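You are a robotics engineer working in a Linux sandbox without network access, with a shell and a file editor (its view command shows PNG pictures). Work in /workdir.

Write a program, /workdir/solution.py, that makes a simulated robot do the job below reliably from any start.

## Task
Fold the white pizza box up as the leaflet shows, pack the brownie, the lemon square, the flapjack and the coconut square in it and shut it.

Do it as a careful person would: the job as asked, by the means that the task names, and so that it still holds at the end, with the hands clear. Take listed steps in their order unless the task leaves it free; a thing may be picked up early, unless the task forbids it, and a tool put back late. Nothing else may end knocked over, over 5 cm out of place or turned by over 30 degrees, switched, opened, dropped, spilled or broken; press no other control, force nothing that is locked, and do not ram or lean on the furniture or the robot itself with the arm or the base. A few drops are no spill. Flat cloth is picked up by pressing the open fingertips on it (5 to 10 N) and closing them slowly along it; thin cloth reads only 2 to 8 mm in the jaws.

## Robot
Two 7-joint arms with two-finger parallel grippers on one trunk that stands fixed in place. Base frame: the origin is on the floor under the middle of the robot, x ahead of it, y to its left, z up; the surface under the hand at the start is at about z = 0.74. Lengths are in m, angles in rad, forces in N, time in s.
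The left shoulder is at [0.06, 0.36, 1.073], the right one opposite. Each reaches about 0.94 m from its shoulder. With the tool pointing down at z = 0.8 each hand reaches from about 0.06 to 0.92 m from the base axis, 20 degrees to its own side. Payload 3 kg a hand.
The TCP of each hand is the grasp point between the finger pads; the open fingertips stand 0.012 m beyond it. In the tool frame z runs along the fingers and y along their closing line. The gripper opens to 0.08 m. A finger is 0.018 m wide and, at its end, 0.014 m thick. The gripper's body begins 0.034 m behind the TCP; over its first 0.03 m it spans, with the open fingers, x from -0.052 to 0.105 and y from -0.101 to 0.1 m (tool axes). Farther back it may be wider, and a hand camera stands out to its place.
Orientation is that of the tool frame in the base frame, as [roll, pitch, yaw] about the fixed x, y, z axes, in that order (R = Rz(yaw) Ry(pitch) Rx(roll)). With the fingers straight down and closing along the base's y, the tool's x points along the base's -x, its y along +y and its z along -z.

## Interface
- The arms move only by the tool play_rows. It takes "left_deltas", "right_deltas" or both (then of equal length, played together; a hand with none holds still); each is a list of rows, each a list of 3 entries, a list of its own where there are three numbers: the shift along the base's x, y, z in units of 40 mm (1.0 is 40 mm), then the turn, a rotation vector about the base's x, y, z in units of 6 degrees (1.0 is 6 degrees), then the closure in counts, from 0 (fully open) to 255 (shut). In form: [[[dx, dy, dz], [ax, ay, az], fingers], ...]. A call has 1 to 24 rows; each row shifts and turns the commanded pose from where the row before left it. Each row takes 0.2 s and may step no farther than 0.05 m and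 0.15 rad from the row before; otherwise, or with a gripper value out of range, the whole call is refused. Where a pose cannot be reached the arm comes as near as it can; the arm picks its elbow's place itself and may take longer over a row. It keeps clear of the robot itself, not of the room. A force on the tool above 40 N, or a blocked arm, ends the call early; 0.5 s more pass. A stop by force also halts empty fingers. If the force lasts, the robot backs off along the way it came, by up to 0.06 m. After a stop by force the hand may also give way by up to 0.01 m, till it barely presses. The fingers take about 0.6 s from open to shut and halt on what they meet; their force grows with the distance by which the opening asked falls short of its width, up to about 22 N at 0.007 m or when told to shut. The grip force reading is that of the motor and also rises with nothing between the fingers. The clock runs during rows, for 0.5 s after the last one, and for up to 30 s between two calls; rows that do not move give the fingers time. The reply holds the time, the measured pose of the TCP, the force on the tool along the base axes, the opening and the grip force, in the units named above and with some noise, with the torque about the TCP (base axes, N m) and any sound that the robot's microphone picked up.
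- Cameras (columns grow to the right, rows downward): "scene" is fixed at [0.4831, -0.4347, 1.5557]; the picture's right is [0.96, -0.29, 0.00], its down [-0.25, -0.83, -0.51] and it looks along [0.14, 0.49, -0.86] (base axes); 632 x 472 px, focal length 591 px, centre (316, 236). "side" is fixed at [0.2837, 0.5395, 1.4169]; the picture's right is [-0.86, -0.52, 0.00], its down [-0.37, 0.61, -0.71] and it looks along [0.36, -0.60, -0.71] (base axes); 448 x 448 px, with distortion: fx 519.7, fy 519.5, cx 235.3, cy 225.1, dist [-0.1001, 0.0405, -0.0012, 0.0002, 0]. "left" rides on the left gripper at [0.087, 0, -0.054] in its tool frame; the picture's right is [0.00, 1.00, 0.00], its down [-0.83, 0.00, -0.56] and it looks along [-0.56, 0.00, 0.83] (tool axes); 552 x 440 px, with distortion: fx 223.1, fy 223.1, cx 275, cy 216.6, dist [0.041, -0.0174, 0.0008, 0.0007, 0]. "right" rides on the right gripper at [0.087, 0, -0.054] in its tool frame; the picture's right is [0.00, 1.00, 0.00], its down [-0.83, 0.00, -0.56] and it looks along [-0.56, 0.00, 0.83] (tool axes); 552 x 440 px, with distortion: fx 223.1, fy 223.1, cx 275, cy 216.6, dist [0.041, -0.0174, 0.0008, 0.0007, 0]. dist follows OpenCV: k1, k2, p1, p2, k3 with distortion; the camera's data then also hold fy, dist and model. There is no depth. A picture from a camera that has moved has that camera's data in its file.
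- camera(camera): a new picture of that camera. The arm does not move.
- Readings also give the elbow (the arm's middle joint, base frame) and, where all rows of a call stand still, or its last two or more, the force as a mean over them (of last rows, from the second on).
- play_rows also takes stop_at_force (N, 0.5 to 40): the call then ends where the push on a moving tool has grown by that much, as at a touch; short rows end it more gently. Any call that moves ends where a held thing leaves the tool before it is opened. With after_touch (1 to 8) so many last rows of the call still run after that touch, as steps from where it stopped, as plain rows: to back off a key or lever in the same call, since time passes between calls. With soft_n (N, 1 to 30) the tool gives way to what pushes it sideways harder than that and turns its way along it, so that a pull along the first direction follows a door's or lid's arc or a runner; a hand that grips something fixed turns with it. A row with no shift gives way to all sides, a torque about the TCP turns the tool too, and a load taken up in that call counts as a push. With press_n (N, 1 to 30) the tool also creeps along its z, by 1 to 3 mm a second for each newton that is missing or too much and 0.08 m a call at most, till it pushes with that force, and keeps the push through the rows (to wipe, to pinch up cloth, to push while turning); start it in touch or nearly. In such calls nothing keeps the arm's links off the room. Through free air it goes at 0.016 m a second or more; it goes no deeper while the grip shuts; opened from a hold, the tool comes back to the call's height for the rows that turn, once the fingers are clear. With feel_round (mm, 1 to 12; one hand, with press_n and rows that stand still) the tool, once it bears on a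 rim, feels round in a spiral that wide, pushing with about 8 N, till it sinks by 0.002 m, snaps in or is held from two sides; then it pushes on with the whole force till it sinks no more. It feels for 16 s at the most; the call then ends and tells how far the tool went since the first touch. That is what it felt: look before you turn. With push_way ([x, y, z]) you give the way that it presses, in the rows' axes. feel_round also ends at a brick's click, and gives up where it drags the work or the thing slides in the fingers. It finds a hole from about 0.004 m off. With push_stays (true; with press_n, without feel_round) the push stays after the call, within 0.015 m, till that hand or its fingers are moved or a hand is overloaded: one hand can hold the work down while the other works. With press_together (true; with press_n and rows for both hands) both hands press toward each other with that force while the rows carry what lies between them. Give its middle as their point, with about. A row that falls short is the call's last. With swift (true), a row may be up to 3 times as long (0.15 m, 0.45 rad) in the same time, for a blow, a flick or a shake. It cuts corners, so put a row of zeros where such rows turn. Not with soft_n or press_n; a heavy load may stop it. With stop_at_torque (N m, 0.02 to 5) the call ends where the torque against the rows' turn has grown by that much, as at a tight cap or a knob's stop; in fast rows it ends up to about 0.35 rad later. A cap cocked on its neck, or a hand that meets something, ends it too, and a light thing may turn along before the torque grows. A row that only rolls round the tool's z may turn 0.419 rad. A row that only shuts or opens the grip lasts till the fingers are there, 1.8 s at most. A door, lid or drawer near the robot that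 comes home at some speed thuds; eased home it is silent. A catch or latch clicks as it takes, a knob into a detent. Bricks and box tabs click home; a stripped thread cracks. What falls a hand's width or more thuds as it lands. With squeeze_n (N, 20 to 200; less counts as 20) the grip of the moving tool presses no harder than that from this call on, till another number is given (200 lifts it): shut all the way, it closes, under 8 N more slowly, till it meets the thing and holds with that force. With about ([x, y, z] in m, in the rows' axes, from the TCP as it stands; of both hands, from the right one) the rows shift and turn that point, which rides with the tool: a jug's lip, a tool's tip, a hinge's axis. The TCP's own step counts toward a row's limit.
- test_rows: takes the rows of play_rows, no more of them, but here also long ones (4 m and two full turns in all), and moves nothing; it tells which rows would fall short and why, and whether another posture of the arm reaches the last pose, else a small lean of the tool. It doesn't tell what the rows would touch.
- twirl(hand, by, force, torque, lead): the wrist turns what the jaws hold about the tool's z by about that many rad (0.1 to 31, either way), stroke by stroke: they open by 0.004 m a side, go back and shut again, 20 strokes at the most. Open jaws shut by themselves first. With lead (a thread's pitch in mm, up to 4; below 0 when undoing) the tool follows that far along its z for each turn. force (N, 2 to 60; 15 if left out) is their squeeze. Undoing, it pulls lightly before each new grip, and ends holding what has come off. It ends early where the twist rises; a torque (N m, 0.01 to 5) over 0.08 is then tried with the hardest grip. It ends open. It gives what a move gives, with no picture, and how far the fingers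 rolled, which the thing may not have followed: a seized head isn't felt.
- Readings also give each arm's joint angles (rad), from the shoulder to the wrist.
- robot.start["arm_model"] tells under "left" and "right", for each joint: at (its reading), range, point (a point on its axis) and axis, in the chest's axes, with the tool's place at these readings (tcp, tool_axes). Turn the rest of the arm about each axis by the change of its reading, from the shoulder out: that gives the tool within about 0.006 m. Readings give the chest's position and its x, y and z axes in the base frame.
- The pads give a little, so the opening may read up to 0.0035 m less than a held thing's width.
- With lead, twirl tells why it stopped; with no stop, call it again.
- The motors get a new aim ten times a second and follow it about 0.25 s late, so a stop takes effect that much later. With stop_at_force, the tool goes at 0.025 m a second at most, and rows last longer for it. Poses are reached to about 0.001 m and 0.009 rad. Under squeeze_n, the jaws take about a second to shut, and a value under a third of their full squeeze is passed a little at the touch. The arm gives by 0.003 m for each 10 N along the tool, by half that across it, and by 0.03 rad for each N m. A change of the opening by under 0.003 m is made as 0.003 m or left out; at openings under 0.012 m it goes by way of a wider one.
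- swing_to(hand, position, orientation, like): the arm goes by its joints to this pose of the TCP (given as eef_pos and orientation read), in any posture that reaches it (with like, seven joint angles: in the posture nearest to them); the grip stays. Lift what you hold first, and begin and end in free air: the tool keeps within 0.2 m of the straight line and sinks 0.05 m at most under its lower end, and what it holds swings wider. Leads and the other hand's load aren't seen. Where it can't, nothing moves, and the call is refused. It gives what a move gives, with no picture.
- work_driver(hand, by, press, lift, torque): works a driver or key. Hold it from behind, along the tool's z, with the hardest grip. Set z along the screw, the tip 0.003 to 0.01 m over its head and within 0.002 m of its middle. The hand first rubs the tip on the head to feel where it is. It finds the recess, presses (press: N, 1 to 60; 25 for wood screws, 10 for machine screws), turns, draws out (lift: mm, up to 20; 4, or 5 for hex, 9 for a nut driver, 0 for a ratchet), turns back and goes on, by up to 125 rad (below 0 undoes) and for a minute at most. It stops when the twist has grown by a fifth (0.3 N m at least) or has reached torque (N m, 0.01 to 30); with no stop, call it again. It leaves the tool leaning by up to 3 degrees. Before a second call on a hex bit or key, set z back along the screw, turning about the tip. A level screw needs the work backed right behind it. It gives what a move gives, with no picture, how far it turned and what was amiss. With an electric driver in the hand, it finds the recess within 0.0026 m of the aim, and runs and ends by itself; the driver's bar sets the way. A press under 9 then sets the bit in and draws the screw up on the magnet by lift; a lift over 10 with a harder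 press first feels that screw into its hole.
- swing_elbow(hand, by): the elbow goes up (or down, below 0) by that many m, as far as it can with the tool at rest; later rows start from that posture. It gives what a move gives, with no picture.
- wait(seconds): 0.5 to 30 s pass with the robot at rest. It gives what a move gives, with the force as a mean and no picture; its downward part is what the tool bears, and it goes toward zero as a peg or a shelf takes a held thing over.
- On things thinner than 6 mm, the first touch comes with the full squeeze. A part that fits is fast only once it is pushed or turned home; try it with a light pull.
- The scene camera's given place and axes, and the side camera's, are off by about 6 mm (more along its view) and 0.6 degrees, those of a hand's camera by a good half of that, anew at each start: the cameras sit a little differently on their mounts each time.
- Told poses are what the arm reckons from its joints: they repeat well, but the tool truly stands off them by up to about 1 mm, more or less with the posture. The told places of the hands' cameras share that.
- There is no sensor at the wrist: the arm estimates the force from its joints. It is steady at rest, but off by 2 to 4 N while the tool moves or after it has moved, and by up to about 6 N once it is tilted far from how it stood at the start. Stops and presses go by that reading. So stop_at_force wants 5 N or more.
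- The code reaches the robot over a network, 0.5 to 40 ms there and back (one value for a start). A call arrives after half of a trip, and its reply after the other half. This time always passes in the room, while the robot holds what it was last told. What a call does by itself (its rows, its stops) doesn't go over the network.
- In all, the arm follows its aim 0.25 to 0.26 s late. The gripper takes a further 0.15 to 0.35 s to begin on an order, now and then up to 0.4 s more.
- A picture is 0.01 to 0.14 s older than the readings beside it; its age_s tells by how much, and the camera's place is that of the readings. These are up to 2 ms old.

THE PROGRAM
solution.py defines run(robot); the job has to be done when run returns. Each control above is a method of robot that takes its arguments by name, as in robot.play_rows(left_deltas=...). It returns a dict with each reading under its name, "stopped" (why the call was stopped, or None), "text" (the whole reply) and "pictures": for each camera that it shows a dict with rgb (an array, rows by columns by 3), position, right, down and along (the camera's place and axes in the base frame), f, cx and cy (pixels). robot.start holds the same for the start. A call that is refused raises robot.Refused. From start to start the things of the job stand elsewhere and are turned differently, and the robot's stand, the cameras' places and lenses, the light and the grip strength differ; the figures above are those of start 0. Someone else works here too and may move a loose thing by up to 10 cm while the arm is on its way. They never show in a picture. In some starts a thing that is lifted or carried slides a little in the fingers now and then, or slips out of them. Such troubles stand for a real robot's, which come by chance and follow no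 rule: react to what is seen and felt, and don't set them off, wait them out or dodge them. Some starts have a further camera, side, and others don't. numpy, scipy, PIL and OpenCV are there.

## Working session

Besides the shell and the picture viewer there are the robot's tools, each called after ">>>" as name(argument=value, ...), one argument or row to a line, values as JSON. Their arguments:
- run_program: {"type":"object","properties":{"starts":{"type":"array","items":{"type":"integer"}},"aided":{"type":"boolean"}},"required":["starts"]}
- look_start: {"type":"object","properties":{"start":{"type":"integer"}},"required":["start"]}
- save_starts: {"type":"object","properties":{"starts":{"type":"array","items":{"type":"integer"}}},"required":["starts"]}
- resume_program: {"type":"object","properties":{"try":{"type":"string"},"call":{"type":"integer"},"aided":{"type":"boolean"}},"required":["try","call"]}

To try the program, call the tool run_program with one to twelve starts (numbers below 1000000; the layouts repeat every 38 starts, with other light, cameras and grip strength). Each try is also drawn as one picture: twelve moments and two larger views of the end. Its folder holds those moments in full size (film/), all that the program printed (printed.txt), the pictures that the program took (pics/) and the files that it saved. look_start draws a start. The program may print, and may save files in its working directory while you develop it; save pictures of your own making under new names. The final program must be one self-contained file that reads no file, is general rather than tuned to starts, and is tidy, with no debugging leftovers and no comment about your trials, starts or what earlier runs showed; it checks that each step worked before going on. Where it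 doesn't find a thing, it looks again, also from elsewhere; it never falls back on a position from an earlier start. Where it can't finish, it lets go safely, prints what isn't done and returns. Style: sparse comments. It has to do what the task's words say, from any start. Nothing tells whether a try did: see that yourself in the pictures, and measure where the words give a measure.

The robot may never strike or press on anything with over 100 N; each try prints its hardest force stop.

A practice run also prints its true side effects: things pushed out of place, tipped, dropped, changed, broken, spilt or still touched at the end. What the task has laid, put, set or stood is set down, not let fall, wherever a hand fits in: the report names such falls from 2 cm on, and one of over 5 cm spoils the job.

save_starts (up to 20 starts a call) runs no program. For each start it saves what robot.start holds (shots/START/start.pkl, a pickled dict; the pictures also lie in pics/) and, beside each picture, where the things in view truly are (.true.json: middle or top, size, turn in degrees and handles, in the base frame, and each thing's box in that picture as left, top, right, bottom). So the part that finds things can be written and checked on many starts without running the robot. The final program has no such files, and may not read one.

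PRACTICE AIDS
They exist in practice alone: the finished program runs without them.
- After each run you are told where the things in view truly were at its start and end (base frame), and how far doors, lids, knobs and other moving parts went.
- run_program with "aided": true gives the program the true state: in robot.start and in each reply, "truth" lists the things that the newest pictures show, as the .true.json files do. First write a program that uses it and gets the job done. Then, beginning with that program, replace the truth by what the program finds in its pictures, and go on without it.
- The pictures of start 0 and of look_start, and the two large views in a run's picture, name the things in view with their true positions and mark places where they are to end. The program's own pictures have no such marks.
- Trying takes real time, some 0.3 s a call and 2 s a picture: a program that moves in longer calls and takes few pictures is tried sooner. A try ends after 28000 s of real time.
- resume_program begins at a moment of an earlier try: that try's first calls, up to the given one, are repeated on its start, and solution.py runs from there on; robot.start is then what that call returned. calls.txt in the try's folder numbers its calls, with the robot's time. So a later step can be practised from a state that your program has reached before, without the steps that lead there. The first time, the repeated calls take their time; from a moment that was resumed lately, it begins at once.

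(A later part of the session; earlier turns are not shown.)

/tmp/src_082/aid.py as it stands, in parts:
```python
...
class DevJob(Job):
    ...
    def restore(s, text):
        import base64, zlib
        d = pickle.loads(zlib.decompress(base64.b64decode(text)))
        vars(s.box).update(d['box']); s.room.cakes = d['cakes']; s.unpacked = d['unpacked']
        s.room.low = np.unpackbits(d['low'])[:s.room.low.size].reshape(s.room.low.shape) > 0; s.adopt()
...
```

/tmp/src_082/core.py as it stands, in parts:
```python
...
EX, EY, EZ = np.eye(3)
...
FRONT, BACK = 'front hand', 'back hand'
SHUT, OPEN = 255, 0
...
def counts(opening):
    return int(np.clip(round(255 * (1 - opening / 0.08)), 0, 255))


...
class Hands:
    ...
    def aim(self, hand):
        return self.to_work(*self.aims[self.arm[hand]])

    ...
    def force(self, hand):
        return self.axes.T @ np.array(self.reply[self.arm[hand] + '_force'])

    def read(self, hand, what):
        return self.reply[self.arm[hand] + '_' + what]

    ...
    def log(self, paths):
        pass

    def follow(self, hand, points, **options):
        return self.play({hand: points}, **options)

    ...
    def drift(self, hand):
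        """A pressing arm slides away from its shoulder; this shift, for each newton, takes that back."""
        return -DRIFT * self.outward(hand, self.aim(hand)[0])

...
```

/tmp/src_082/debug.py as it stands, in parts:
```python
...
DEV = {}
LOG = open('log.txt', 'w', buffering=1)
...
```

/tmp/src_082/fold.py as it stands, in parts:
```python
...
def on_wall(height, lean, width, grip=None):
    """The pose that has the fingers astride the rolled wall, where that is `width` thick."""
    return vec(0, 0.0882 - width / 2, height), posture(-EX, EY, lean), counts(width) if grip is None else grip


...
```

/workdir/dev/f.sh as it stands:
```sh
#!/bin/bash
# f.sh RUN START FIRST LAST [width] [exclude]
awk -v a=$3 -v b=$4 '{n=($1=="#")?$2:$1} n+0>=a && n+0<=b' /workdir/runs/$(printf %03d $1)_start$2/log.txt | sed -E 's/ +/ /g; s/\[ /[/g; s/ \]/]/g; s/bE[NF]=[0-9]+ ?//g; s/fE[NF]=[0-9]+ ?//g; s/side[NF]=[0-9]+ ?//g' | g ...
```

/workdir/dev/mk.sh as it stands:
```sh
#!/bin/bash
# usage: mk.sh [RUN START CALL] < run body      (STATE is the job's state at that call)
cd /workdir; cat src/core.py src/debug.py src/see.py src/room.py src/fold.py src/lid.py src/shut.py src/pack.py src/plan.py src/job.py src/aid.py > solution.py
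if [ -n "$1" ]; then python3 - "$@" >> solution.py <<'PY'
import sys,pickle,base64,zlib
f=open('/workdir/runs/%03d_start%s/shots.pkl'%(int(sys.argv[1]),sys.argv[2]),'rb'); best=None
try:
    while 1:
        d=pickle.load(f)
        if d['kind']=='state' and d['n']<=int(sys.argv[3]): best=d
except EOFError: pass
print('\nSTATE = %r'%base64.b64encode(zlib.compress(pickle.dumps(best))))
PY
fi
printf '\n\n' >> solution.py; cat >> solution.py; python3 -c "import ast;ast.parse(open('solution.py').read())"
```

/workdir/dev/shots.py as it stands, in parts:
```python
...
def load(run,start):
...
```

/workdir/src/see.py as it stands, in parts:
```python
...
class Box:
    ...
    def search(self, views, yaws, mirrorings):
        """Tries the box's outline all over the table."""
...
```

```bash
cd /workdir; dev/f.sh 83 59 136 215 230 'bear_down|move/latch' | head -70; ls runs/083_start59 runs/083_start59/film | head -40
```

```text
192 305s latch/make_tray F[0.9 83.3 9.] e[0.5 0.1 0.] F[0.9 0.7 1.] o59.9 (b z62.8 F[0 -1 -2]) box[-1 1 1] 180 t0 front=90 inner=109 top=70 
193 306s latch/make_tray F[1.4 83.7 78.5] e[0.4 0.2 -0.3] F[2.7 1.3 1.5] o59.9 (b z62.7 F[0 0 -2]) box[-1 1 1] 180 t0 top=70 inner=109 front=90 
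# 193 clicks 0 box[-1 1 1] 180 t0 top=70 inner=109 front=90 
194 310s views_from/look B[-19.5 -190.5 170.3] e[0.3 -0.2 0.2] F[0.7 1.2 -1.4] o79.6 (f z78.9 F[3 -2 1]) box[-1 1 1] 180 t0 top=70 inner=109 front=90 
195 312s views_from/look F[-20.1 90.2 170.] e[-0.1 0.1 0.] F[-0.7 1.4 1.3] o80.0 (b z170.2 F[0 0 -2]) box[-1 1 1] 180 t0 top=70 inner=109 front=90 
# 198 LOOK ['near side', 'far side', 'front', 'near side', 'far side'] 313s share 0.92 err [-0.1 0.1 0.3] {'inner': '66/109', 'top': '56/70', 'far back ear': '92/0'} [25, 20]
199 318s raise_sides/make_tray B[-0.5 -149.3 10.6] e[-0.3 0.3 -0.2] F[1. -0.2 -1.8] o79.6 F[140.4 84. 89.6] e[0.2 0.5 -0.2] F[1.4 1.1 0.7] o0.0 box[0 0 1] 180 t0 top=70 inner=109 
200 320s hold_down/raise_sides B[-0.2 -149.6 3.2] e[0.1 0. 0.4] F[-0.4 0. 0.] o79.6 (f z89.6 F[2 0 2]) box[0 0 1] 180 t0 top=70 inner=108 
201 321s press/hold_down B[-0.2 -149.5 2.8] e[4.5 0.8 0.] F[6.1 -1.4 25.6] o79.6 (f z89.8 F[2 0 1]) box[0 0 2] 180 t0 inner=53 top=42 
202 322s push_side/raise_sides F[145.6 82.8 51.6] e[0.2 -0.1 0.5] F[2.2 0.9 2.9] o0.0 (b z2.7 F[5 -2 29]) box[0 0 2] 180 t0 inner=53 top=42 
203 325s push_side/raise_sides F[54.8 85.4 58.] e[11.1 2.4 16.2] F[19.1 4. 28.5] o0.0 (b z2.9 F[-6 -4 28]) box[-24 -1 1] -173 t0 inner=52 top=45 front=54 
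204 326s press/push_side F[51.2 85.5 58.4] e[7.5 2.5 16.6] F[12.5 4. 15.1] o0.0 (b z2.8 F[-6 -3 28]) box[-26 -1 1] -172 t0 inner=52 top=45 front=54 
206 329s push_side/raise_sides F[46.8 85.7 83.1] e[0. 0. 0.] F[2. 0.1 3.4] o0.0 (b z4.5 F[1 0 0]) stopped in row 3 (right hand): the force on the tool passed its limit at 40 N (the readings are from after the stop); the commanded 
207 330s press/push_side B[-4.2 -149.2 2.9] e[5. 0.5 -1.6] F[6.2 -2.1 24.2] o79.6 (f z82.8 F[1 0 2]) box[-49 -3 2] -164 t0 wingN=1 inner=50 top=43 
208 332s push_side/raise_sides F[-144.3 83. 50.6] e[0.5 0. -0.] F[-0.2 -0.6 2.3] o0.0 (b z2.8 F[6 -3 27]) box[-50 -3 2] -164 t0 inner=63 top=56 front=42 wingN=1 
209 336s push_side/raise_sides F[-42.4 82.4 41.8] e[1.3 -0.6 0.] F[1.6 0.6 4.5] o0.0 (b z2.8 F[6 -3 26]) box[-50 -3 2] -164 t0 inner=74 front=42 top=64 
210 337s press/push_side F[-43.7 83.6 32.8] e[1.4 -0.6 -9.] F[3.7 2.5 2.1] o0.0 (b z2.8 F[5 -3 27]) box[-50 -3 2] -164 t0 inner=82 front=38 top=73 
# 210 TROUBLE make_tray the front hand finds nothing firm to press on box[-50 -3 2] -164 t0 inner=82 front=38 top=73 
211 340s withdraw/attempt B[-8.7 -149.6 89.1] e[-0. -0. 0.] F[0.2 0.6 -1.4] o79.6 (f z18.7 F[0 0 5]) box[-50 -3 2] -164 t0 inner=92 front=38 top=85 
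212 342s withdraw/attempt F[-43.8 83.7 98.1] e[-0. -0. -0.] F[1.3 1.3 2.1] o0.0 (b z88.9 F[0 0 -1]) box[-51 -2 1] -164 t0 inner=64 top=55 front=39 
213 345s views_from/look F[-19.5 89.5 170.2] e[0.3 -0.2 0.1] F[2. 1.8 0.2] o80.0 B[-19.7 -190.6 169.8] e[0.1 -0.3 -0.1] F[-0.6 1. -2.] o79.6 box[-51 -2 1] -164 t0 inner=64 top=55 front=39 wingN=1 
# 215 LOST 0.19230769230769232 box[-51 -2 1] -164 t0 inner=64 top=55 front=39 wingN=1 
runs/083_start59:
calls.txt
film
film.png
log.txt
pics
printed.txt
shots.pkl
solution.py

runs/083_start59/film:
00_0s.png
01_30s.png
02_52s.png
03_83s.png
04_108s.png
05_130s.png
06_167s.png
07_201s.png
08_250s.png
09_310s.png
10_370s.png
11_455s.png
```

```bash
cd /workdir; dev/f.sh 83 59 136 191 200 | sed -E 's/\(b z[^)]*\)//; s/move\///' | head -42
```

```text
136 235s bear_down F[1.7 83. 6.8] e[5.7 -3.5 17.4] F[2.1 1.6 34.5] o10.8  box[0 0 2] -180 t0 front=90 inner=108 top=70 
137 236s latch F[1.1 83.6 7.1] e[1.1 0.4 1.1] F[-0.8 0.1 6.8] o10.8  box[-1 1 1] -180 t0 front=90 inner=108 top=70 
138 238s bear_down F[1.4 83.5 6.8] e[4.7 -2.5 12.2] F[5.9 -0.4 27.] o10.8  box[-1 1 2] -180 t0 front=90 inner=108 top=70 
139 239s bear_down F[1.4 83.4 6.8] e[5.6 -3.3 15.2] F[6.2 -0.7 31.3] o10.8  box[-1 1 2] -180 t0 front=90 inner=108 top=70 
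140 241s latch F[1.7 83. 7.] e[1.7 -0.2 4.] F[2.8 1.2 11.3] o10.6  box[0 1 1] -180 t0 front=90 inner=108 top=70 
141 242s bear_down F[1.7 82.9 6.9] e[4.4 -2.6 13.4] F[4.5 0.6 29.2] o10.6  box[0 1 2] -180 t0 front=90 inner=108 top=70 
142 243s bear_down F[1.7 82.9 6.8] e[5.1 -3.1 15.4] F[3.5 1.5 33.7] o10.4  box[0 1 2] -180 t0 front=90 inner=108 top=70 
143 244s latch F[0.8 83.5 7.1] e[0.8 0.3 1.1] F[2.2 1.9 2.2] o12.5  box[-1 1 2] -180 t0 front=90 inner=108 top=70 
144 246s bear_down F[1. 83.5 6.8] e[4.9 -2.9 14.2] F[3.7 -1.2 28.2] o12.5  box[-1 1 2] -180 t0 front=90 inner=108 top=70 back=-1 
145 247s bear_down F[0.9 83.4 6.7] e[5.5 -3.6 16.5] F[3.4 0.2 34.1] o12.5  box[-1 1 2] -180 t0 front=90 inner=107 top=71 
146 248s latch F[1.2 83.1 7.] e[1.2 -0.1 4.] F[0.7 0.9 10.7] o10.8  box[0 1 1] -180 t0 front=90 inner=108 top=70 
147 250s bear_down F[1.4 83.1 6.8] e[4.2 -2.5 13.6] F[0.9 0.3 28.9] o10.8  box[0 1 2] -180 t0 front=90 inner=108 top=70 
148 251s bear_down F[1.4 83. 6.8] e[4.8 -3.1 15.7] F[1.6 -0.2 32.7] o10.8  box[0 1 2] -180 t0 front=90 inner=108 top=70 
149 252s latch F[0.9 83.4 7.1] e[0.9 0.2 1.1] F[1.3 -0.9 5.6] o10.8  box[-1 1 1] -180 t0 front=90 inner=108 top=70 
150 253s bear_down F[1.1 83.4 6.8] e[4.5 -2.7 12.7] F[4.9 -2.8 26.2] o10.8  box[-1 1 2] -180 t0 front=90 inner=108 top=70 
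151 254s bear_down F[1. 83.5 6.8] e[5.4 -3.5 16.] F[5. -2.5 32.5] o10.8  box[-1 1 2] -180 t0 front=90 inner=108 top=70 
152 256s latch F[1.4 83.1 6.9] e[1.4 -0.1 3.9] F[-0.5 2.1 11.] o10.8  box[0 0 1] -180 t0 front=90 inner=108 top=70 
153 257s bear_down F[1.6 83. 6.8] e[4.4 -2.5 13.5] F[2.9 -0.4 28.] o10.8  box[0 0 2] -180 t0 front=90 inner=108 top=70 
154 258s bear_down F[1.5 83.1 6.8] e[5. -3. 16.] F[4.1 -1. 32.] o10.8  box[0 0 2] -180 t0 front=90 inner=108 top=70 
155 259s latch F[1.1 83.3 7.] e[1.1 0.1 1.] F[1.5 -1.1 6.1] o10.6  box[0 1 1] -180 t0 front=90 inner=108 top=70 
156 260s bear_down F[1.3 83.4 6.8] e[4.7 -2.7 12.5] F[4.2 -2.8 28.] o10.6  box[0 1 2] -180 t0 front=90 inner=108 top=70 
157 261s bear_down F[1.3 83.4 6.8] e[5.4 -3.3 15.] F[4.8 -3.3 31.9] o10.6  box[0 1 2] -180 t0 front=90 inner=108 top=70 
158 263s latch F[1.1 83.3 6.9] e[1.1 0.1 3.9] F[-0.7 -0.5 12.9] o10.6  box[0 1 1] -180 t0 front=90 inner=108 top=70 
159 264s bear_down F[1.3 83.4 6.8] e[3.9 -2. 12.7] F[0.4 -1.3 29.1] o10.6  box[0 1 2] -180 t0 front=90 inner=108 top=70 
160 265s bear_down F[1.3 83.4 6.8] e[4.5 -2.5 14.7] F[1.3 -1.8 32.9] o10.6  box[0 1 2] -180 t0 front=90 inner=108 top=70 
161 266s latch F[1. 83.7 7.2] e[1. 0.5 1.2] F[0.1 -0.6 5.6] o10.6  box[-1 1 1] 180 t0 front=90 inner=108 top=70 
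162 268s bear_down F[1.2 83.7 7.] e[4.6 -2.5 12.9] F[4.3 -0. 28.2] o10.6  box[-1 1 2] 180 t0 front=90 inner=108 top=70 
163 269s bear_down F[1.2 83.8 7.] e[5.4 -3. 15.4] F[4.9 -0.7 32.] o10.6  box[-1 1 2] 180 t0 front=90 inner=108 top=70 
164 270s latch F[1.2 83.4 7.1] e[1.2 0.2 4.1] F[0.7 0.3 11.3] o10.4  box[0 1 1] -180 t0 front=90 inner=108 top=70 
165 272s bear_down F[1.4 83.3 7.] e[4.1 -2.2 13.5] F[2.6 -0.4 27.7] o10.4  box[0 1 2] -180 t0 front=90 inner=108 top=70 
166 273s bear_down F[1.4 83.3 7.] e[4.9 -2.9 16.2] F[3. -0.5 33.4] o10.4  box[0 1 2] -180 t0 front=90 inner=108 top=70 
167 274s latch F[1. 83.7 7.3] e[1. 0.5 1.3] F[0.4 -0. 5.8] o12.5  box[0 1 2] -180 t0 front=90 inner=108 top=70 
168 275s bear_down F[1.5 83.6 6.9] e[4.9 -2.5 12.7] F[3.2 1. 30.3] o12.5  box[0 1 2] -180 t0 front=90 inner=108 top=70 
169 276s bear_down F[1.4 84. 7.] e[5.3 -2.5 14.4] F[5.8 -0.5 28.] o12.5  box[0 1 2] -180 t1 front=90 inner=108 top=70 back=-1 
170 278s bear_down F[1.4 83.5 6.9] e[6. -3.6 16.8] F[5.5 -1.9 34.4] o12.5  box[0 1 2] -180 t0 front=90 inner=107 top=71 
171 279s latch F[1.5 83.4 7.2] e[1.5 0.2 4.2] F[-2. 1.8 11.9] o10.8  box[0 1 1] -180 t0 front=90 inner=108 top=70 
172 280s bear_down F[1.6 83.3 7.] e[4.3 -2.1 13.3] F[1.3 -0.6 27.2] o10.8  box[0 1 2] -180 t0 front=90 inner=108 top=70 
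173 282s bear_down F[1.6 83.4 7.] e[5.1 -2.7 16.1] F[1.7 -0.6 33.4] o10.8  box[0 1 2] -180 t0 front=90 inner=108 top=70 
174 283s latch F[1.2 83.3 7.2] e[1.2 0.1 1.2] F[0.2 -0.4 4.2] o10.8  box[0 1 1] -180 t0 front=90 inner=108 top=70 
175 284s bear_down F[1.3 83.3 7.] e[4.9 -2.9 13.5] F[4.5 -1.7 25.1] o10.8  box[0 1 2] -180 t0 front=90 inner=108 top=70 
176 285s bear_down F[1.2 83.3 7.] e[5.9 -3.9 17.3] F[5.7 -2.9 32.1] o10.8  box[0 1 2] -180 t0 front=90 inner=108 top=70 back=-1 
177 287s latch F[1.3 83.2 6.9] e[1.3 -0. 3.9] F[-2.1 3.6 10.4] o10.8  box[0 1 1] -180 t0 front=90 inner=108 top=70 
```

```bash
cd /workdir; for d in runs/082_* runs/083_* runs/079_*; do echo -n "$(grep -cE 'move/' $d/log.txt) "; done; echo; python3 - <<'E'
exec(open('/workdir/dev/shots.py').read())
S=load(83,59)
for d in S:
    if d['kind']=='shot' and 190<d['n']<200:
        for k,t in d['truth'].items():
            if 'pizza' in k: print(k,t.get('now'), t.get('centre'))
        print(d['n'],d['cam'])
        break
E
cat runs/083_start59/printed.txt | head; ls runs/083_start59/pics | head -60 | tr '\n' ' '
```

```text
5 9 5 11 75 22 75 21 11 10 11 11 32 11 20 84 4 12 11 12 9 5 4 14 15 4 9 4 20 4 11 4 44 27 8 9 
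<run_path>.Trouble: the front wall does not stay rolled in
000_left.json 000_left.png 000_right.json 000_right.png 000_scene.json 000_scene.png 000_side.json 000_side.png 005_left.json 005_left.png 006_right.json 006_right.png 009_left.json 009_left.png 010_right.json 010_right.png 012_left.json 012_left.png 013_right.json 013_right.png 028_left.json 028_left.png 029_right.json 029_right.png 034_left.json 034_left.png 035_right.json 035_right.png 043_left.json 043_left.png 044_right.json 044_right.png 047_left.json 047_left.png 048_right.json 048_right.png 064_left.json 064_left.png 065_right.json 065_right.png 078_left.json 078_left.png 079_right.json 079_right.png 091_left.json 091_left.png 092_right.json 092_right.png 230_left.json 230_left.png 231_right.json 231_right.png 248_left.json 248_left.png 249_right.json 249_right.png 253_left.json 253_left.png 254_right.json 254_right.png Traceback (most recent call last):
  File "<stdin>", line 4, in <module>
TypeError: list indices must be integers or slices, not str
```

```bash
cd /workdir; cat > dev/lt.sh <<'E'
#!/bin/bash
# lt.sh RUN START : latch excerpt
grep -E 'move/|rolled|clicks' /workdir/runs/$(printf %03d $1)_start$2/log.txt | sed -E 's/ +/ /g; s/\[ /[/g; s/ \]/]/g; s/bE[NF]=[0-9.]+ ?//g; s/\(b z[^)]*\)//; s/move\///; s/bear_down/bd/; s/fE[NF]=/e/g; s/side[NF]=/s/g; s/ e\[[^]]*\]//; s/front=/f/; s/inner=/i/; s/top=/t/; s/^([0-9]+) [0-9]+s/\1/'
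E
chmod +x dev/lt.sh; dev/lt.sh 82 51 | awk 'NR<16 || NR>72'; echo; dev/lt.sh 82 54 | awk 'NR<14 || NR>72'; echo;  dev/lt.sh 79 52 | awk 'NR<12 || NR>42'
```

```text
# 96 half rolled box[-1 -3 1] 179 t0 i23 t43 f22 e91 e88 s92 s92 
# 100 rolled box[-1 -3 1] 178 t0 i64 f88 t90 e90 e90 s92 s92 
102 latch F[0.7 77.5 10.2] F[0.1 0.3 2.] o21.9  box[0 0 1] 179 t0 i71 f89 t90 e90 e90 s89 s89 
103 latch F[1.1 82.7 10.6] F[-1. 1.6 6.2] o9.9  box[0 0 2] 180 t0 f90 i108 t70 e90 e90 s88 s88 
104 latch F[0.8 82.9 7.] F[-1.3 -0.5 4.8] o12.0  box[1 -1 1] 180 t0 f90 i108 t70 e90 e90 s88 s88 
105 bd F[1. 83. 6.7] F[4.5 -1.5 25.9] o12.2  box[1 -1 2] 180 t0 f90 i108 t70 e90 e90 s88 s88 
106 bd F[0.9 82.9 6.6] F[5.7 -1.2 32.3] o12.0  box[1 -1 2] 180 t0 f90 i108 t70 e90 e90 s88 s88 
107 latch F[1.1 82.5 6.8] F[-4.4 3.4 10.9] o10.4  box[1 -1 1] 180 t0 f90 i109 t70 e90 e90 s88 s88 
108 bd F[1.1 82.5 6.7] F[-0.1 2.8 29.9] o10.4  box[1 -1 1] 180 t0 f90 i108 t70 e90 e90 s88 s88 
109 bd F[1.1 82.6 6.7] F[2.2 0.8 31.2] o10.4  box[1 -1 2] 180 t0 f90 i109 t70 e90 e90 s88 s88 
110 latch F[0.5 82.7 7.] F[-1.2 1.2 2.5] o13.4  box[1 -1 1] 180 t0 f90 i107 t70 e90 e90 s88 s88 
111 bd F[0.7 82.6 6.6] F[2.8 -2. 29.2] o13.4  box[1 -1 2] 180 t0 f90 i106 t70 e90 e90 s88 s88 
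112 bd F[0.7 82.6 6.6] F[5.4 -2.6 32.6] o13.4  box[1 -1 2] 180 t0 f90 i106 t70 e90 e90 s88 s88 
113 latch F[0.9 82.6 6.8] F[-3.1 1.5 11.1] o11.4  box[1 0 2] 180 t0 f90 i107 t70 e90 e90 s88 s88 
114 bd F[0.9 82.6 6.8] F[0.5 0.7 27.8] o11.2  box[1 0 2] 180 t0 f90 i107 t70 e90 e90 s88 s88 
172 bd F[0.3 82.4 6.9] F[3. -0.9 31.1] o10.4  box[1 -1 2] -180 t0 f90 i109 t70 e90 e90 s88 s88 
173 latch F[0.3 82.5 7.] F[-4. 2.4 11.2] o10.1  box[1 -1 1] -180 t0 f90 i109 t70 e90 e90 s88 s88 
174 bd F[0.3 82.5 6.9] F[-0. 1.9 30.3] o9.9  box[1 -1 2] -180 t0 f90 i109 t70 e90 e90 s88 s88 
175 bd F[0.2 83.3 6.1] F[1. 3.8 29.6] o9.3  box[1 -1 3] -180 t1 f90 i102 t78 e90 e90 back=-1 s89 s89 
176 bd F[0.1 83.3 5.8] F[2.9 2.2 32.6] o9.3  {'heard': 'click, click'} box[1 -1 3] -180 t1 f90 i100 t80 e90 e90 back=-1 s89 s89 
# 178 clicks 2 box[1 -1 2] -180 t0 t80 i99 f90 e90 e90 s89 s89 

# 93 half rolled box[0 -3 1] 179 t0 i24 t46 f18 e90 e89 s92 s92 
# 97 rolled box[-1 -3 1] 179 t0 i72 f88 t85 e90 e90 s92 s92 
99 latch F[0.5 78. 9.9] F[0.5 -0.2 2.2] o21.2  box[0 1 1] 179 t0 i77 f89 t87 e90 e90 s89 s89 
100 latch F[0.7 82.7 10.2] F[0. -1.8 3.9] o10.0  box[1 1 2] 180 t0 f90 i108 t70 e90 e90 back=-1 s88 s88 
101 latch F[1. 83.3 7.1] F[0.5 1.2 0.8] o14.0  box[2 3 1] 180 t0 f89 i103 t71 e90 e90 s88 s88 
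102 bd F[1.2 83.3 6.6] F[8.9 -1.4 28.2] o13.8  box[2 3 2] 180 t0 f89 i103 t71 e90 e90 s88 s88 
103 bd F[1.1 83.3 6.6] F[6.6 -0.2 33.8] o13.8  box[2 3 2] 180 t0 f89 i103 t71 e90 e90 s88 s88 
104 latch F[1. 83.6 6.7] F[0.9 1.4 7.7] o12.8  box[2 3 2] 180 t0 f90 i105 t70 e90 e90 s88 s88 
105 bd F[1. 83.6 6.7] F[3.7 0.9 31.] o12.6  box[2 3 2] -180 t0 f90 i105 t70 e90 e90 s88 s88 
106 latch F[-0. 83.1 8.] F[1.1 0.3 -2.] o9.0  box[1 0 2] 180 t0 f90 i108 t72 e90 e90 s88 s88 
107 latch F[0.2 82.7 6.9] F[0.9 -0.5 1.1] o12.4  box[1 1 1] 180 t0 f90 i106 t70 e90 e90 s88 s88 
108 bd F[0.5 82.7 6.6] F[5.1 -1.9 27.6] o12.4  box[1 1 2] 180 t0 f90 i106 t70 e90 e90 s88 s88 
109 bd F[0.5 82.7 6.5] F[4.1 -2.5 34.] o12.4  box[1 1 2] 180 t0 f90 i106 t70 e90 e90 s88 s88 
169 latch F[0.7 82.7 7.] F[0.6 0.5 2.5] o12.6  box[2 1 2] 180 t0 f90 i108 t70 e90 e90 s88 s88 
170 bd F[1. 82.7 6.7] F[5.4 -0.6 29.] o12.6  box[2 1 2] 180 t0 f90 i107 t70 e90 e90 s88 s88 
171 bd F[1. 82.6 6.7] F[4.7 -0.5 33.5] o12.6  box[2 1 2] 180 t0 f90 i107 t71 e90 e90 s88 s88 
172 latch F[1.3 82.8 7.] F[-2.8 2.4 10.8] o10.0  box[2 1 2] 180 t0 f90 i109 t69 e90 e90 s88 s88 
173 bd F[1.6 83. 5.7] F[1.4 1.2 26.3] o9.6  {'heard': 'click, click'} box[3 0 2] -180 t0 f90 i98 t82 e90 e90 back=-1 s89 s89 
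# 175 clicks 2 box[3 0 2] -180 t0 t82 i97 f90 e90 e90 s89 s89 

# 91 half rolled box[-3 -2 1] 177 t0 i46 t17 f27 e88 e90 s92 s92 
# 95 rolled box[-3 -2 1] 177 t0 f90 i137 t16 e90 e90 s92 s92 
97 latch F[1.4 78.2 10.2] F[1.3 -0.5 2.3] o22.0  box[-1 1 8] 178 t5 f90 i125 t35 e90 e90 back=-3 s87 s87 
98 latch F[1.1 82.8 9.2] F[-0.3 1.4 1.8] o15.0  box[-1 2 5] 178 t2 f91 i126 t44 e90 e90 back=-2 s87 s87 
99 latch F[1.5 83.2 8.4] F[0. -1.3 0.] o8.8  box[-1 0 2] 178 t0 f91 i122 t57 e90 e90 back=-1 s88 s88 
100 latch F[1.6 82.9 8.2] F[0.6 -1.2 5.7] o12.3  box[-1 1 1] 178 t0 f90 i120 t56 e90 e90 s88 s88 
101 bd F[1.9 82.8 7.5] F[4.1 -0.9 22.7] o12.6  box[-1 1 2] 178 t0 f90 i115 t61 e90 e90 s88 s88 
102 bd F[1.8 83.3 6.7] F[5.9 -1.6 30.3] o12.6  box[-1 1 3] 178 t1 f90 i107 t70 e90 e90 back=-2 s88 s88 
103 bd F[1.7 83.3 6.6] F[6.3 -0.6 33.7] o12.6  box[-1 1 3] 178 t1 f90 i106 t70 e90 e90 back=-1 s88 s88 
104 latch F[1.4 82.7 7.1] F[-0.9 -1.5 2.7] o10.3  stopped in row 3 (left hand): the force on the tool passed its limit at 43 N (the readings are from after the stop); the commanded pose is now the measured one box[-1 0 2] 178 t0 f90 i112 t67 e90 e90 s88 s88 
105 latch F[1.2 82.7 7.2] F[0.7 -2.4 5.2] o13.4  box[-1 0 2] 178 t0 f90 i110 t66 e90 e90 s88 s88 
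137 bd F[1.6 82.5 6.6] F[5.4 -5.5 23.6] o12.2  box[0 -1 2] 179 t0 f90 i108 t70 e90 e90 s88 s88 
138 bd F[1.6 82.4 6.5] F[3.8 -4.9 33.7] o12.1  box[0 -1 2] 179 t0 f90 i108 t70 e90 e90 s88 s88 
139 latch F[1.4 82.5 6.8] F[-1.5 -1.2 -0.9] o9.5  stopped in row 6 (left hand): the held thing left the tool; the commanded pose is now the measured one box[0 -1 1] 179 t0 f90 i111 t69 e90 e90 s88 s88 
140 bd F[1.8 82.9 5.7] F[3.9 -2.7 24.8] o9.6  {'heard': 'click, click'} box[0 -1 3] 179 t1 f90 i100 t80 e90 e90 back=-1 s89 s89 
# 142 clicks 2 box[-1 -1 2] 179 t0 t80 i99 f90 e90 e90 s89 s89 
```

```bash
cd /workdir; sed -n '124,126p' runs/083_start59/calls.txt | cut -c1-400; cat runs/083_start59/printed.txt | head -5
```

```text
124 219.9 s play_rows
125 221.0 s play_rows
126 222.1 s play_rows
<run_path>.Trouble: the front wall does not stay rolled in
```

```bash
cd /workdir; cat > /tmp/lat.py <<'E'
import re,glob,sys,collections
tab=collections.defaultdict(list)
for d in sorted(sum([glob.glob('runs/%s_*'%r) for r in sys.argv[1:]],[])):
    seq=[]; k=0
    L=[l for l in open(d+'/log.txt') if 'move/' in l or 'clicks' in l]
    out=[]
    for l in L:
        if 'clicks' in l: break
        m=re.search(r'F\[([^]]*)\] e\[([^]]*)\] F\[([^]]*)\] o([\d.]+)',l)
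        z=float(m.group(1).split()[2])-float(m.group(2).split()[2]); o=float(m.group(4))
        top=re.search(r'top=(\d+)',l); top=top.group(1) if top else '?'
        ck='*'*l.count('click')
        if 'move/latch' in l:
            kind='S' if z>8 else 'L' if z>5 else 'A'
            if kind=='A':
                kind='A%.1f'%(9.1,8.8,9.4,8.4)[k%4]; k+=1
            out.append('%s:%.1f/%s%s'%(kind,o,top,ck))
        elif ck: out.append('bd:%.1f%s'%(o,ck))
    print(d[5:].replace('_start',':'),' '.join(out[1:])[:330])
E
python3 /tmp/lat.py 079 082 083
```

```text
079:39 S:17.5/38 S:9.2/55 L:14.5/52 A9.1:11.5/57 L:13.5/60 A8.8:10.3/69 bd:10.0**
079:40 S:9.0/74 L:12.0/79 bd:12.0**
079:41 S:8.7/56 L:13.3/51 A9.1:9.5/66 bd:9.5**
079:42 S:8.8/73 L:12.0/73 bd:12.0**
079:47 S:18.0/38 S:8.8/57 L:12.1/52 A9.1:10.2/65 L:12.8/62 A8.8:9.5/70 L:12.8/69 A9.4:12.4/69 bd:10.0**
079:48 S:9.1/73 L:12.1/76 bd:12.1**
079:49 S:18.4/35 S:15.8/42 S:9.7/54 L:12.7/55 A9.1:10.8/69 L:12.5/72 bd:12.5**
079:50 S:9.1/72 L:12.2/71 bd:12.2**
079:52 S:15.0/44 S:8.8/57 L:12.3/56 L:10.3/67 L:13.4/66 A9.1:9.0/69 L:12.2/67 L:9.2/69 S:9.0/68 L:12.9/63 A8.8:9.2/69 L:12.4/68 L:12.6/67 S:8.9/66 L:12.1/64 A9.4:9.0/69 L:12.2/68 L:9.5/69 bd:9.6**
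079:55 S:10.3/70 L:12.5/70 L:12.3/70 S:9.1/72 L:12.1/70 A9.1:10.4/70 L:13.3/70 A8.8:10.1/70 L:13.1/70 A9.4:9.2/71 bd:9.4**
079:63 S:18.9/83 S:17.0/76 S:16.5/75 S:16.2/74 S:9.2/73 L:12.2/79 bd:12.2**
079:66 S:13.9/43 S:8.6/57 L:12.7/54 A9.1:10.1/69 bd:10.1**
082:101 S:12.4/71 S:9.8/70 L:12.1/78 bd:12.1**
082:43 S:8.6/57 L:14.5/52 A9.1:9.9/68 bd:9.9**
082:44 S:19.7/89 S:9.1/72 L:12.0/78 bd:12.0**
082:46 S:19.5/31 S:17.5/37 S:11.7/49 S:9.0/58 L:12.9/54 A9.1:10.9/68 bd:10.5**
082:51 S:9.9/70 L:12.0/70 A9.1:10.4/70 L:13.4/70 A8.8:11.4/70 L:11.0/70 A9.4:10.9/70 L:11.8/70 A8.4:10.9/70 L:10.6/70 A9.1:10.2/70 L:12.3/70 A8.8:10.4/70 L:13.4/70 A9.4:10.6/70 L:10.6/70 A8.4:10.2/70 L:13.1/70 A9.1:10.4/70 L:13.3/70 A8.8:10.6/70 L:10.4/70 A9.4:10.6/70 L:10.6/70 A8.4:10.1/70 bd:9.3**
082:53 S:15.8/38 S:8.9/58 L:12.5/54 L:9.1/69 L:12.2/63 A9.1:9.1/69 L:13.0/64 L:9.6/66 bd:9.8**
082:54 S:10.0/70 L:14.0/71 A9.1:12.8/70 S:9.0/72 L:12.4/70 A8.8:11.2/70 L:11.0/70 A9.4:10.6/70 L:10.6/70 A8.4:10.4/70 L:13.4/70 A9.1:10.6/70 L:10.6/70 A8.8:10.4/70 L:10.4/70 A9.4:10.4/70 L:13.6/70 A8.4:10.4/70 L:13.2/69 A9.1:10.4/70 L:13.4/70 A8.8:11.4/70 L:11.0/70 A9.4:10.6/70 L:12.6/70 A8.4:10.0/69 bd:9.6**
082:56 S:17.2/36 S:8.8/57 L:13.2/53 A9.1:10.6/60 L:11.8/60 A8.8:9.0/68 L:12.2/65 A9.4:9.8/69 bd:10.0**
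082:57 S:9.9/70 L:12.9/67 A9.1:12.2/70 S:9.2/72 L:12.2/71 bd:12.2**
082:58 S:13.8/46 S:8.9/58 L:12.7/56 A9.1:10.5/69 bd:10.5**
082:76 S:8.9/70 L:13.3/65 A9.1:11.5/70 S:8.9/72 L:11.8/71 bd:12.2**
082:83 S:15.5/41 S:8.9/58 L:13.5/51 A9.1:9.9/60 L:12.3/72 bd:12.5**
083:105 S:15.1/44 S:8.8/58 L:12.8/54 A9.1:11.5/70 S:9.0/69 L:14.0/61 A8.8:11.3/70 S:9.2/72 L:12.4/66 A9.4:11.3/70 S:9.2/69 L:12.2/66 A8.4:9.2/69 L:12.2/71 bd:12.2**
083:44 S:9.0/53 L:13.0/53 A9.1:9.4/69 L:12.5/72 bd:12.5**
083:46 S:17.9/37 S:10.9/51 L:16.0/46 A9.1:12.5/54 S:9.0/59 L:12.5/56 L:10.5/67 L:12.9/66 A8.8:9.7/69 bd:9.7**
083:59 S:20.3/88 S:20.1/84 S:19.9/83 S:19.6/82 S:19.4/81 S:19.2/80 L:19.0/79 A9.1:18.2/77 S:9.1/70 L:15.6/73 A8.8:14.1/71 S:11.2/70 S:10.8/70 L:11.8/70 A9.4:10.6/70 L:10.8/70 A8.4:10.6/70 L:12.5/70 A9.1:10.8/70 L:10.8/70 A8.8:10.8/70 L:10.6/70 A9.4:10.6/70 L:10.6/70 A8.4:10.4/70 L:12.5/70 A9.1:10.8/70 L:10.8/70 A8.8:10.8/70 L:10.6/70 A
083:60 S:9.0/73 L:11.8/73 bd:11.8**
083:61 S:14.6/44 S:8.8/57 L:13.5/53 A9.1:10.4/69 L:12.7/72 bd:13.0**
083:62 S:9.7/70 L:13.9/71 A9.1:12.2/70 S:9.0/72 L:12.1/72 bd:12.1**
083:64 S:14.0/44 S:8.6/57 L:12.5/54 A9.1:10.1/69 bd:10.1**
083:65 S:22.9/93 S:22.2/88 S:21.8/87 S:21.5/86 S:14.4/71 S:9.2/73 L:12.2/78 bd:12.9**
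083:68 S:15.0/74 S:9.2/72 L:12.2/78 bd:12.4**
083:69 S:8.8/72 L:11.9/73 bd:11.9**
083:70 S:13.5/44 S:8.7/57 L:12.3/55 L:8.9/67 L:12.2/64 A9.1:9.7/69 bd:9.9**
```

```bash
cd /workdir
cat > /tmp/e1.py <<'E'
@guarded
def run(j):
    j.restore(STATE); DEV['digits']=1
    hands=j.hands; hands.grips[hands.arm[FRONT]]=SHUT
    def move(*path):
        hands.follow(FRONT, path); print('   grasp', hands.read(FRONT,'grasp_force'), file=LOG)
    def bear_down(f=34):
        for _ in range(4):
            missing = f - hands.force(FRONT)[2]
            if missing > 3:
                move(*[(hands.aim(FRONT)[0] + missing * (hands.drift(FRONT) - 0.00042 * EZ),)] * 3)
    move(*[on_wall(0.006, 0, 0.010, SHUT)] * 3)
    bear_down()
    move(*[(hands.aim(FRONT)[0],)] * 5)
    move(*[(hands.aim(FRONT)[0],None,counts(0.0125))] * 4)
    bear_down()
E
dev/mk.sh 83 59 120 < /tmp/e1.py
```

```text
(no output)
```

>>> resume_program(
  try="083_start59",
  call=120,
  aided=true,
)

```text
start 59: the program ran to its end; ended at 223 s after 7 calls; force stops 1, the hardest at 44 N; side effects: bake box roll is still touched; picture: runs/084_start59/film.png
truly, at the start (base frame, m): white pizza box middle [0.559, -0.015, 0.742], turned 177.0 degrees; brownie middle [0.766, -0.078, 0.759], turned -96.0 degrees; white pizza box inside top [0.558, -0.017, 0.743], turned 177.0 degrees; lemon square middle [0.76, -0.16, 0.759], turned -92.0 degrees; flapjack middle [0.753, -0.242, 0.759], turned -98.0 degrees; coconut square middle [0.747, -0.324, 0.759], turned -94.0 degrees; blue lolly stick middle [0.563, 0.227, 0.797], turned -90.0 degrees; purple lolly stick middle [0.638, 0.227, 0.797], turned -90.0 degrees; green lolly stick middle [0.713, 0.227, 0.797], turned -90.0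 degrees; orange lolly stick middle [0.563, 0.303, 0.797], turned -90.0 degrees; yellow lolly stick middle [0.638, 0.303, 0.797], turned -90.0 degrees; white pizza box lid flap middle [0.541, -0.332, 0.741], turned to -0.0 degrees (shut 90.0, open 0.0); white pizza box lid middle [0.547, -0.231, 0.741], turned to 0.1 degrees (shut 90.0, open 0.0); stick holder middle [0.638, 0.265, 0.769], turned -90.0 degrees; white pizza box inner wall middle [0.568, 0.15, 0.742], turned to 0.0 degrees (shut 90.0, open 0.0); white pizza box wall top middle [0.566, 0.123, 0.742], turned to 0.0 degrees (shut 90.0, open 0.0)
truly, at the end (base frame, m): white pizza box middle [0.551, -0.132, 0.742], turned -180.0 degrees; brownie middle [0.766, -0.078, 0.759], turned -96.0 degrees; white pizza box inside top [0.551, -0.133, 0.743], turned -180.0 degrees; lemon square middle [0.76, -0.16, 0.759], turned -92.0 degrees; flapjack middle [0.753, -0.242, 0.759], turned -98.0 degrees; coconut square middle [0.747, -0.324, 0.759], turned -94.0 degrees; white pizza box inner wall middle [0.551, -0.052, 0.766], turned to 89.3 degrees (shut 90.0, open 0.0); white pizza box front wall middle [0.551, -0.045, 0.766], turned to 89.4 degrees (shut 90.0, open 0.0); white pizza box wall top middle [0.551, -0.048, 0.79], turned to 89.9 degrees (shut 90.0, open 0.0); white pizza box left front ear middle [0.604, -0.048, 0.766], turned to 89.6 degrees (shut 90.0, open 0.0); white pizza box right front ear middle [0.499, -0.049, 0.766], turned to 89.6 degrees (shut 90.0, open 0.0); white pizza box left back ear middle [0.607, -0.214, 0.766], turned to 92.6 degrees (shut 90.0, open 0.0); white pizza box right back ear middle [0.497, -0.216, 0.766], turned to 89.1 degrees (shut 90.0, open 0.0); white pizza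 box back wall middle [0.552, -0.243, 0.742], turned to -0.0 degrees (shut 90.0, open 0.0); white pizza box left side middle [0.633, -0.131, 0.766], turned to 89.2 degrees (shut 90.0, open 0.0); white pizza box right side middle [0.47, -0.132, 0.766], turned to 89.2 degrees (shut 90.0, open 0.0)
truly, parts that move: white pizza box lid flap turns from 90 (shut) to 0 (open) degrees: -0 at the start, -0 to 0.1 on the way, 0.1 at the end; white pizza box lid turns from 90 (shut) to 0 (open) degrees: 0.1 at the start, -0.1 to 0.2 on the way, 0.1 at the end; white pizza box inner wall turns from 90 (shut) to 0 (open) degrees: 0 at the start, 0 to 109.9 on the way, 89.3 at the end; white pizza box wall top turns from 90 (shut) to 0 (open) degrees: 0 at the start, 0 to 98.2 on the way, 89.9 at the end; white pizza box left lid wing turns from 90 (shut) to 0 (open) degrees: 0 at the start, 0 to 0.3 on the way, 0.3 at the end; white pizza box front wall turns from 90 (shut) to 0 (open) degrees: 0 at the start, 0 to 90.6 on the way, 89.4 at the end; white pizza box right lid wing turns from 90 (shut) to 0 (open) degrees: 0 at the start, 0 to 0.3 on the way, 0.3 at the end; white pizza box back wall turns from 90 (shut) to 0 (open) degrees: -0.1 at the start, -1.2 to 0.6 on the way, -0 at the end
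<run_path>.Trouble: stopped in row 3 (left hand): the force on the tool passed its limit at 44 N (the readings are from after the stop); the commanded
```

```bash
cd /workdir; sed -E 's/ +/ /g; s/\[ /[/g; s/ \]/]/g; s/bE[NF]=[0-9.]+ ?//g; s/\(b z[^)]*\)//; s/fE[NF]=/e/g; s/side[NF]=/s/g' runs/084_start59/log.txt | cut -c1-220
```

```text
1 216s move F[1.2 83.3 12.1] e[1.2 0.1 6.1] F[3.4 2.6 9.2] o8.9  box[-1 0 2] -180 t0 front=90.0 inner=109.9 top=70.2 e89.6 e89.6 s88.3 s88.3 
 grasp 25.7
2 217s move/bear_down F[1.1 83.3 11.8] e[4.2 -2.5 16.2] F[7.1 0.3 27.4] o9.1  box[-1 0 2] -180 t1 front=89.9 inner=107.2 top=73.0 e89.6 e89.6 back=-0.9 s88.4 s88.4 
 grasp 25.7
3 218s move/bear_down F[0.9 83.4 11.] e[4.8 -3. 18.2] F[7.9 -0.7 30.3] o9.1  box[-1 0 3] -180 t1 front=89.9 inner=100.5 top=80.0 e89.6 e89.6 back=-1.2 s88.7 s88.7 
 grasp 26.3
4 219s move/bear_down F[0.8 83.5 10.5] e[0. 0. 0.] F[7.2 -0.5 33.3] o9.1  {'heard': 'click, click'} box[-1 0 3] -180 t1 front=89.9 inner=100.1 top=80.4 e89.6 e89.6 back=-1.2 s88.7 s88.7 
 grasp 26.0
5 221s move F[1. 83.4 10.2] e[0.2 -0.1 -0.3] F[7. -0.4 33.] o9.1  box[-1 0 3] -180 t1 front=89.8 inner=99.3 top=81.2 e89.6 e89.6 back=-1.1 s88.7 s88.7 
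 grasp 25.6
6 222s move F[1.5 83.4 9.9] e[0.7 -0.2 -0.6] F[1.9 2.5 4.2] o12.2  box[0 0 2] -180 t0 front=89.5 inner=98.2 top=80.8 e89.6 e89.6 s88.7 s88.7 
 grasp 0.0
7 223s move/bear_down F[0.6 83.8 4.9] e[0. 0. 0.] F[1.6 0.7 1.4] o12.2  stopped in row 3 (left hand): the force on the tool passed its limit at 44 N (the readings are from after the stop); the commanded pose is now the m
# EXC [('1890', 'run'), ('1885', 'bear_down'), ('1880', 'move'), ('218', 'follow'), ('191', 'play')] <run_path>.Trouble: stopped in row 3 (left hand): the force on the tool passed its limit at 44 N (the readings are from
# 7 end box[-1 1 2] -180 t0 inner=89.3 front=89.4 top=89.9 e89.6 e89.6 s89.2 s89.2 
```

```bash
cd /workdir; cat > /tmp/head.py <<'E'
@guarded
def run(j):
    j.restore(STATE); DEV['digits']=1
    hands=j.hands; hands.grips[hands.arm[FRONT]]=counts(0.009)
    def move(*path):
        if hands.clicks<2: hands.follow(FRONT, path)
    def bear_down(f=34):
        for _ in range(4):
            missing = f - hands.force(FRONT)[2]
            if missing > 3:
                move(*[(hands.aim(FRONT)[0] + missing * (hands.drift(FRONT) - 0.00042 * EZ),)] * 3)
E
cat /tmp/head.py - > /tmp/e1.py <<'E'
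    for wide, z in ((0.016,0.009),(0.024,0.009),(0.016,0.012),(0.024,0.012),(0.035,0.012)):
        move(*[on_wall(z, 0, 0.010, counts(wide))] * 4)
        move(*[on_wall(z, 0, 0.010, SHUT)] * 4)
        if hands.read(FRONT,'opening')<0.0096: bear_down()
E
dev/mk.sh 83 59 133 < /tmp/e1.py
cat > dev/e.sh <<'E'
#!/bin/bash
sed -E 's/ +/ /g; s/\[ /[/g; s/ \]/]/g; s/bE[NF]=[0-9.]+ ?//g; s/\(b z[^)]*\)//; s/fE[NF]=/e/g; s/side[NF]=/s/g; s/ e\[[^]]*\]//; s/front=/f/; s/inner=/i/; s/top=/t/; s/move\///; s/bear_down/bd/' $(ls -d /workdir/runs/* | tail -1)/log.txt | cut -c1-${1:-180}
E
chmod +x dev/e.sh
```

```text
(no output)
```

>>> resume_program(
  try="083_start59",
  call=133,
  aided=true,
)

```text
start 59: the program ran to its end; ended at 246 s after 12 calls; force stops 0; side effects: bake box front is still touched; bake box inner is still touched; picture: runs/085_start59/film.png
truly, at the start (base frame, m): white pizza box middle [0.559, -0.015, 0.742], turned 177.0 degrees; brownie middle [0.766, -0.078, 0.759], turned -96.0 degrees; white pizza box inside top [0.558, -0.017, 0.743], turned 177.0 degrees; lemon square middle [0.76, -0.16, 0.759], turned -92.0 degrees; flapjack middle [0.753, -0.242, 0.759], turned -98.0 degrees; coconut square middle [0.747, -0.324, 0.759], turned -94.0 degrees; blue lolly stick middle [0.563, 0.227, 0.797], turned -90.0 degrees; purple lolly stick middle [0.638, 0.227, 0.797], turned -90.0 degrees; green lolly stick middle [0.713, 0.227, 0.797], turned -90.0 degrees; orange lolly stick middle [0.563, 0.303, 0.797], turned -90.0 degrees; yellow lolly stick middle [0.638, 0.303, 0.797], turned -90.0 degrees; white pizza box lid flap middle [0.541, -0.332, 0.741], turned to -0.0 degrees (shut 90.0, open 0.0); white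 pizza box lid middle [0.547, -0.231, 0.741], turned to 0.1 degrees (shut 90.0, open 0.0); stick holder middle [0.638, 0.265, 0.769], turned -90.0 degrees; white pizza box inner wall middle [0.568, 0.15, 0.742], turned to 0.0 degrees (shut 90.0, open 0.0); white pizza box wall top middle [0.566, 0.123, 0.742], turned to 0.0 degrees (shut 90.0, open 0.0)
truly, at the end (base frame, m): white pizza box middle [0.546, -0.129, 0.742], turned -180.0 degrees; brownie middle [0.766, -0.078, 0.759], turned -96.0 degrees; white pizza box inside top [0.546, -0.131, 0.743], turned -180.0 degrees; lemon square middle [0.76, -0.16, 0.759], turned -92.0 degrees; flapjack middle [0.753, -0.242, 0.759], turned -98.0 degrees; coconut square middle [0.747, -0.324, 0.759], turned -94.0 degrees; white pizza box front wall middle [0.546, -0.042, 0.766], turned to 90.0 degrees (shut 90.0, open 0.0); white pizza box inner wall middle [0.546, -0.049, 0.767], turned to 100.6 degrees (shut 90.0, open 0.0); white pizza box wall top middle [0.546, -0.046, 0.79], turned to 79.9 degrees (shut 90.0, open 0.0); white pizza box left front ear middle [0.599, -0.045, 0.766], turned to 89.6 degrees (shut 90.0, open 0.0); white pizza box right front ear middle [0.493, -0.046, 0.766], turned to 89.6 degrees (shut 90.0, open 0.0); white pizza box left back ear middle [0.601, -0.211, 0.767], turned to 92.3 degrees (shut 90.0, open 0.0); white pizza box back wall middle [0.546, -0.24, 0.742], turned to -0.4 degrees (shut 90.0, open 0.0); white pizza box right back ear middle [0.491, -0.213, 0.767], turned to 89.0 degrees (shut 90.0, open 0.0); white pizza box left side middle [0.628, -0.129, 0.766], turned to 88.7 degrees (shut 90.0, open 0.0); white pizza box right side middle [0.464, -0.129, 0.766], turned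 to 88.7 degrees (shut 90.0, open 0.0)
truly, parts that move: white pizza box lid flap turns from 90 (shut) to 0 (open) degrees: -0 at the start, -0 to -0 on the way, -0 at the end; white pizza box lid turns from 90 (shut) to 0 (open) degrees: 0.1 at the start, 0.1 to 0.1 on the way, 0.1 at the end; white pizza box inner wall turns from 90 (shut) to 0 (open) degrees: 0 at the start, 0 to 110.5 on the way, 100.6 at the end; white pizza box wall top turns from 90 (shut) to 0 (open) degrees: 0 at the start, 0 to 79.9 on the way, 79.9 at the end; white pizza box front wall turns from 90 (shut) to 0 (open) degrees: 90 at the start, 89.2 to 90.1 on the way, 90 at the end; white pizza box left front ear turns from 90 (shut) to 0 (open) degrees: 89.9 at the start, 89.6 to 89.9 on the way, 89.6 at the end; white pizza box right front ear turns from 90 (shut) to 0 (open) degrees: 89.9 at the start, 89.6 to 89.9 on the way, 89.6 at the end; white pizza box left back ear turns from 90 (shut) to 0 (open) degrees: 92.6 at the start, 92.3 to 92.6 on the way, 92.3 at the end
```

```bash
cd /workdir; dev/e.sh
```

```text
1 232s move F[-5.4 87.2 9.3] F[0.9 0.5 1.7] o15.8  box[-5 3 2] -180 t0 f89.7 i108.1 t69.9 e89.8 e89.8 s88.2 s88.2 
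2 234s move F[-5.4 87.2 9.3] F[2.3 -0.2 1.2] o8.9  box[-5 4 2] -180 t0 f90.1 i110.5 t69.6 e89.7 e89.7 s88.3 s88.3 
3 235s bd F[-5.4 87.2 9.1] F[5.2 0.1 25.] o9.1  box[-5 4 2] -180 t0 f90.0 i109.5 t70.7 e89.6 e89.6 s88.3 s88.3 
4 236s bd F[-5.3 87.4 8.7] F[6.2 -1.3 31.] o9.1  box[-5 4 2] -180 t0 f90.0 i106.0 t74.3 e89.6 e89.6 back=-0.7 s88.5 s88.5 
5 238s move F[-5.2 87.3 9.6] F[2.6 1.8 3.] o24.1  box[-5 5 2] -180 t0 f89.9 i104.0 t74.8 e89.6 e89.6 s88.5 s88.5 
6 239s move F[-5.2 87.3 9.6] F[2.8 1.7 3.1] o9.1  box[-5 4 2] -180 t0 f90.0 i105.1 t75.2 e89.6 e89.6 s88.5 s88.5 
7 240s bd F[-5.3 87.4 9.3] F[6. -0.6 23.4] o9.1  box[-5 4 2] -180 t0 f89.9 i104.8 t75.5 e89.6 e89.6 s88.5 s88.5 
8 241s bd F[-5.5 87.3 8.9] F[4.2 0.5 32.9] o9.1  box[-6 4 2] -180 t0 f90.0 i101.9 t78.6 e89.6 e89.6 s88.7 s88.7 
9 243s move F[-5.5 87.7 12.7] F[-0.2 1.4 2.4] o16.1  box[-6 5 2] -180 t0 i100.5 f89.9 t78.4 e89.6 e89.6 s88.7 s88.7 
10 244s move F[-5.5 87.6 12.8] F[-0.2 1.5 2.5] o9.1  box[-6 4 2] -180 t0 f90.0 i101.7 t78.7 e89.6 e89.6 s88.7 s88.7 
11 245s bd F[-5.3 87.5 12.4] F[3. 0.6 24.6] o9.1  box[-6 4 2] -180 t0 f90.0 i101.2 t79.3 e89.6 e89.6 s88.7 s88.7 
12 246s bd F[-5.3 87.6 12.3] F[4.9 -0.7 31.7] o9.1  {'heard': 'click, click'} box[-6 4 2] -180 t0 f90.0 i100.6 t79.9 e89.6 e89.6 s88.7 s88.7 
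# 12 end box[-6 4 2] -180 t0 f90.0 i100.6 t79.9 e89.6 e89.6 s88.7 s88.7 
```

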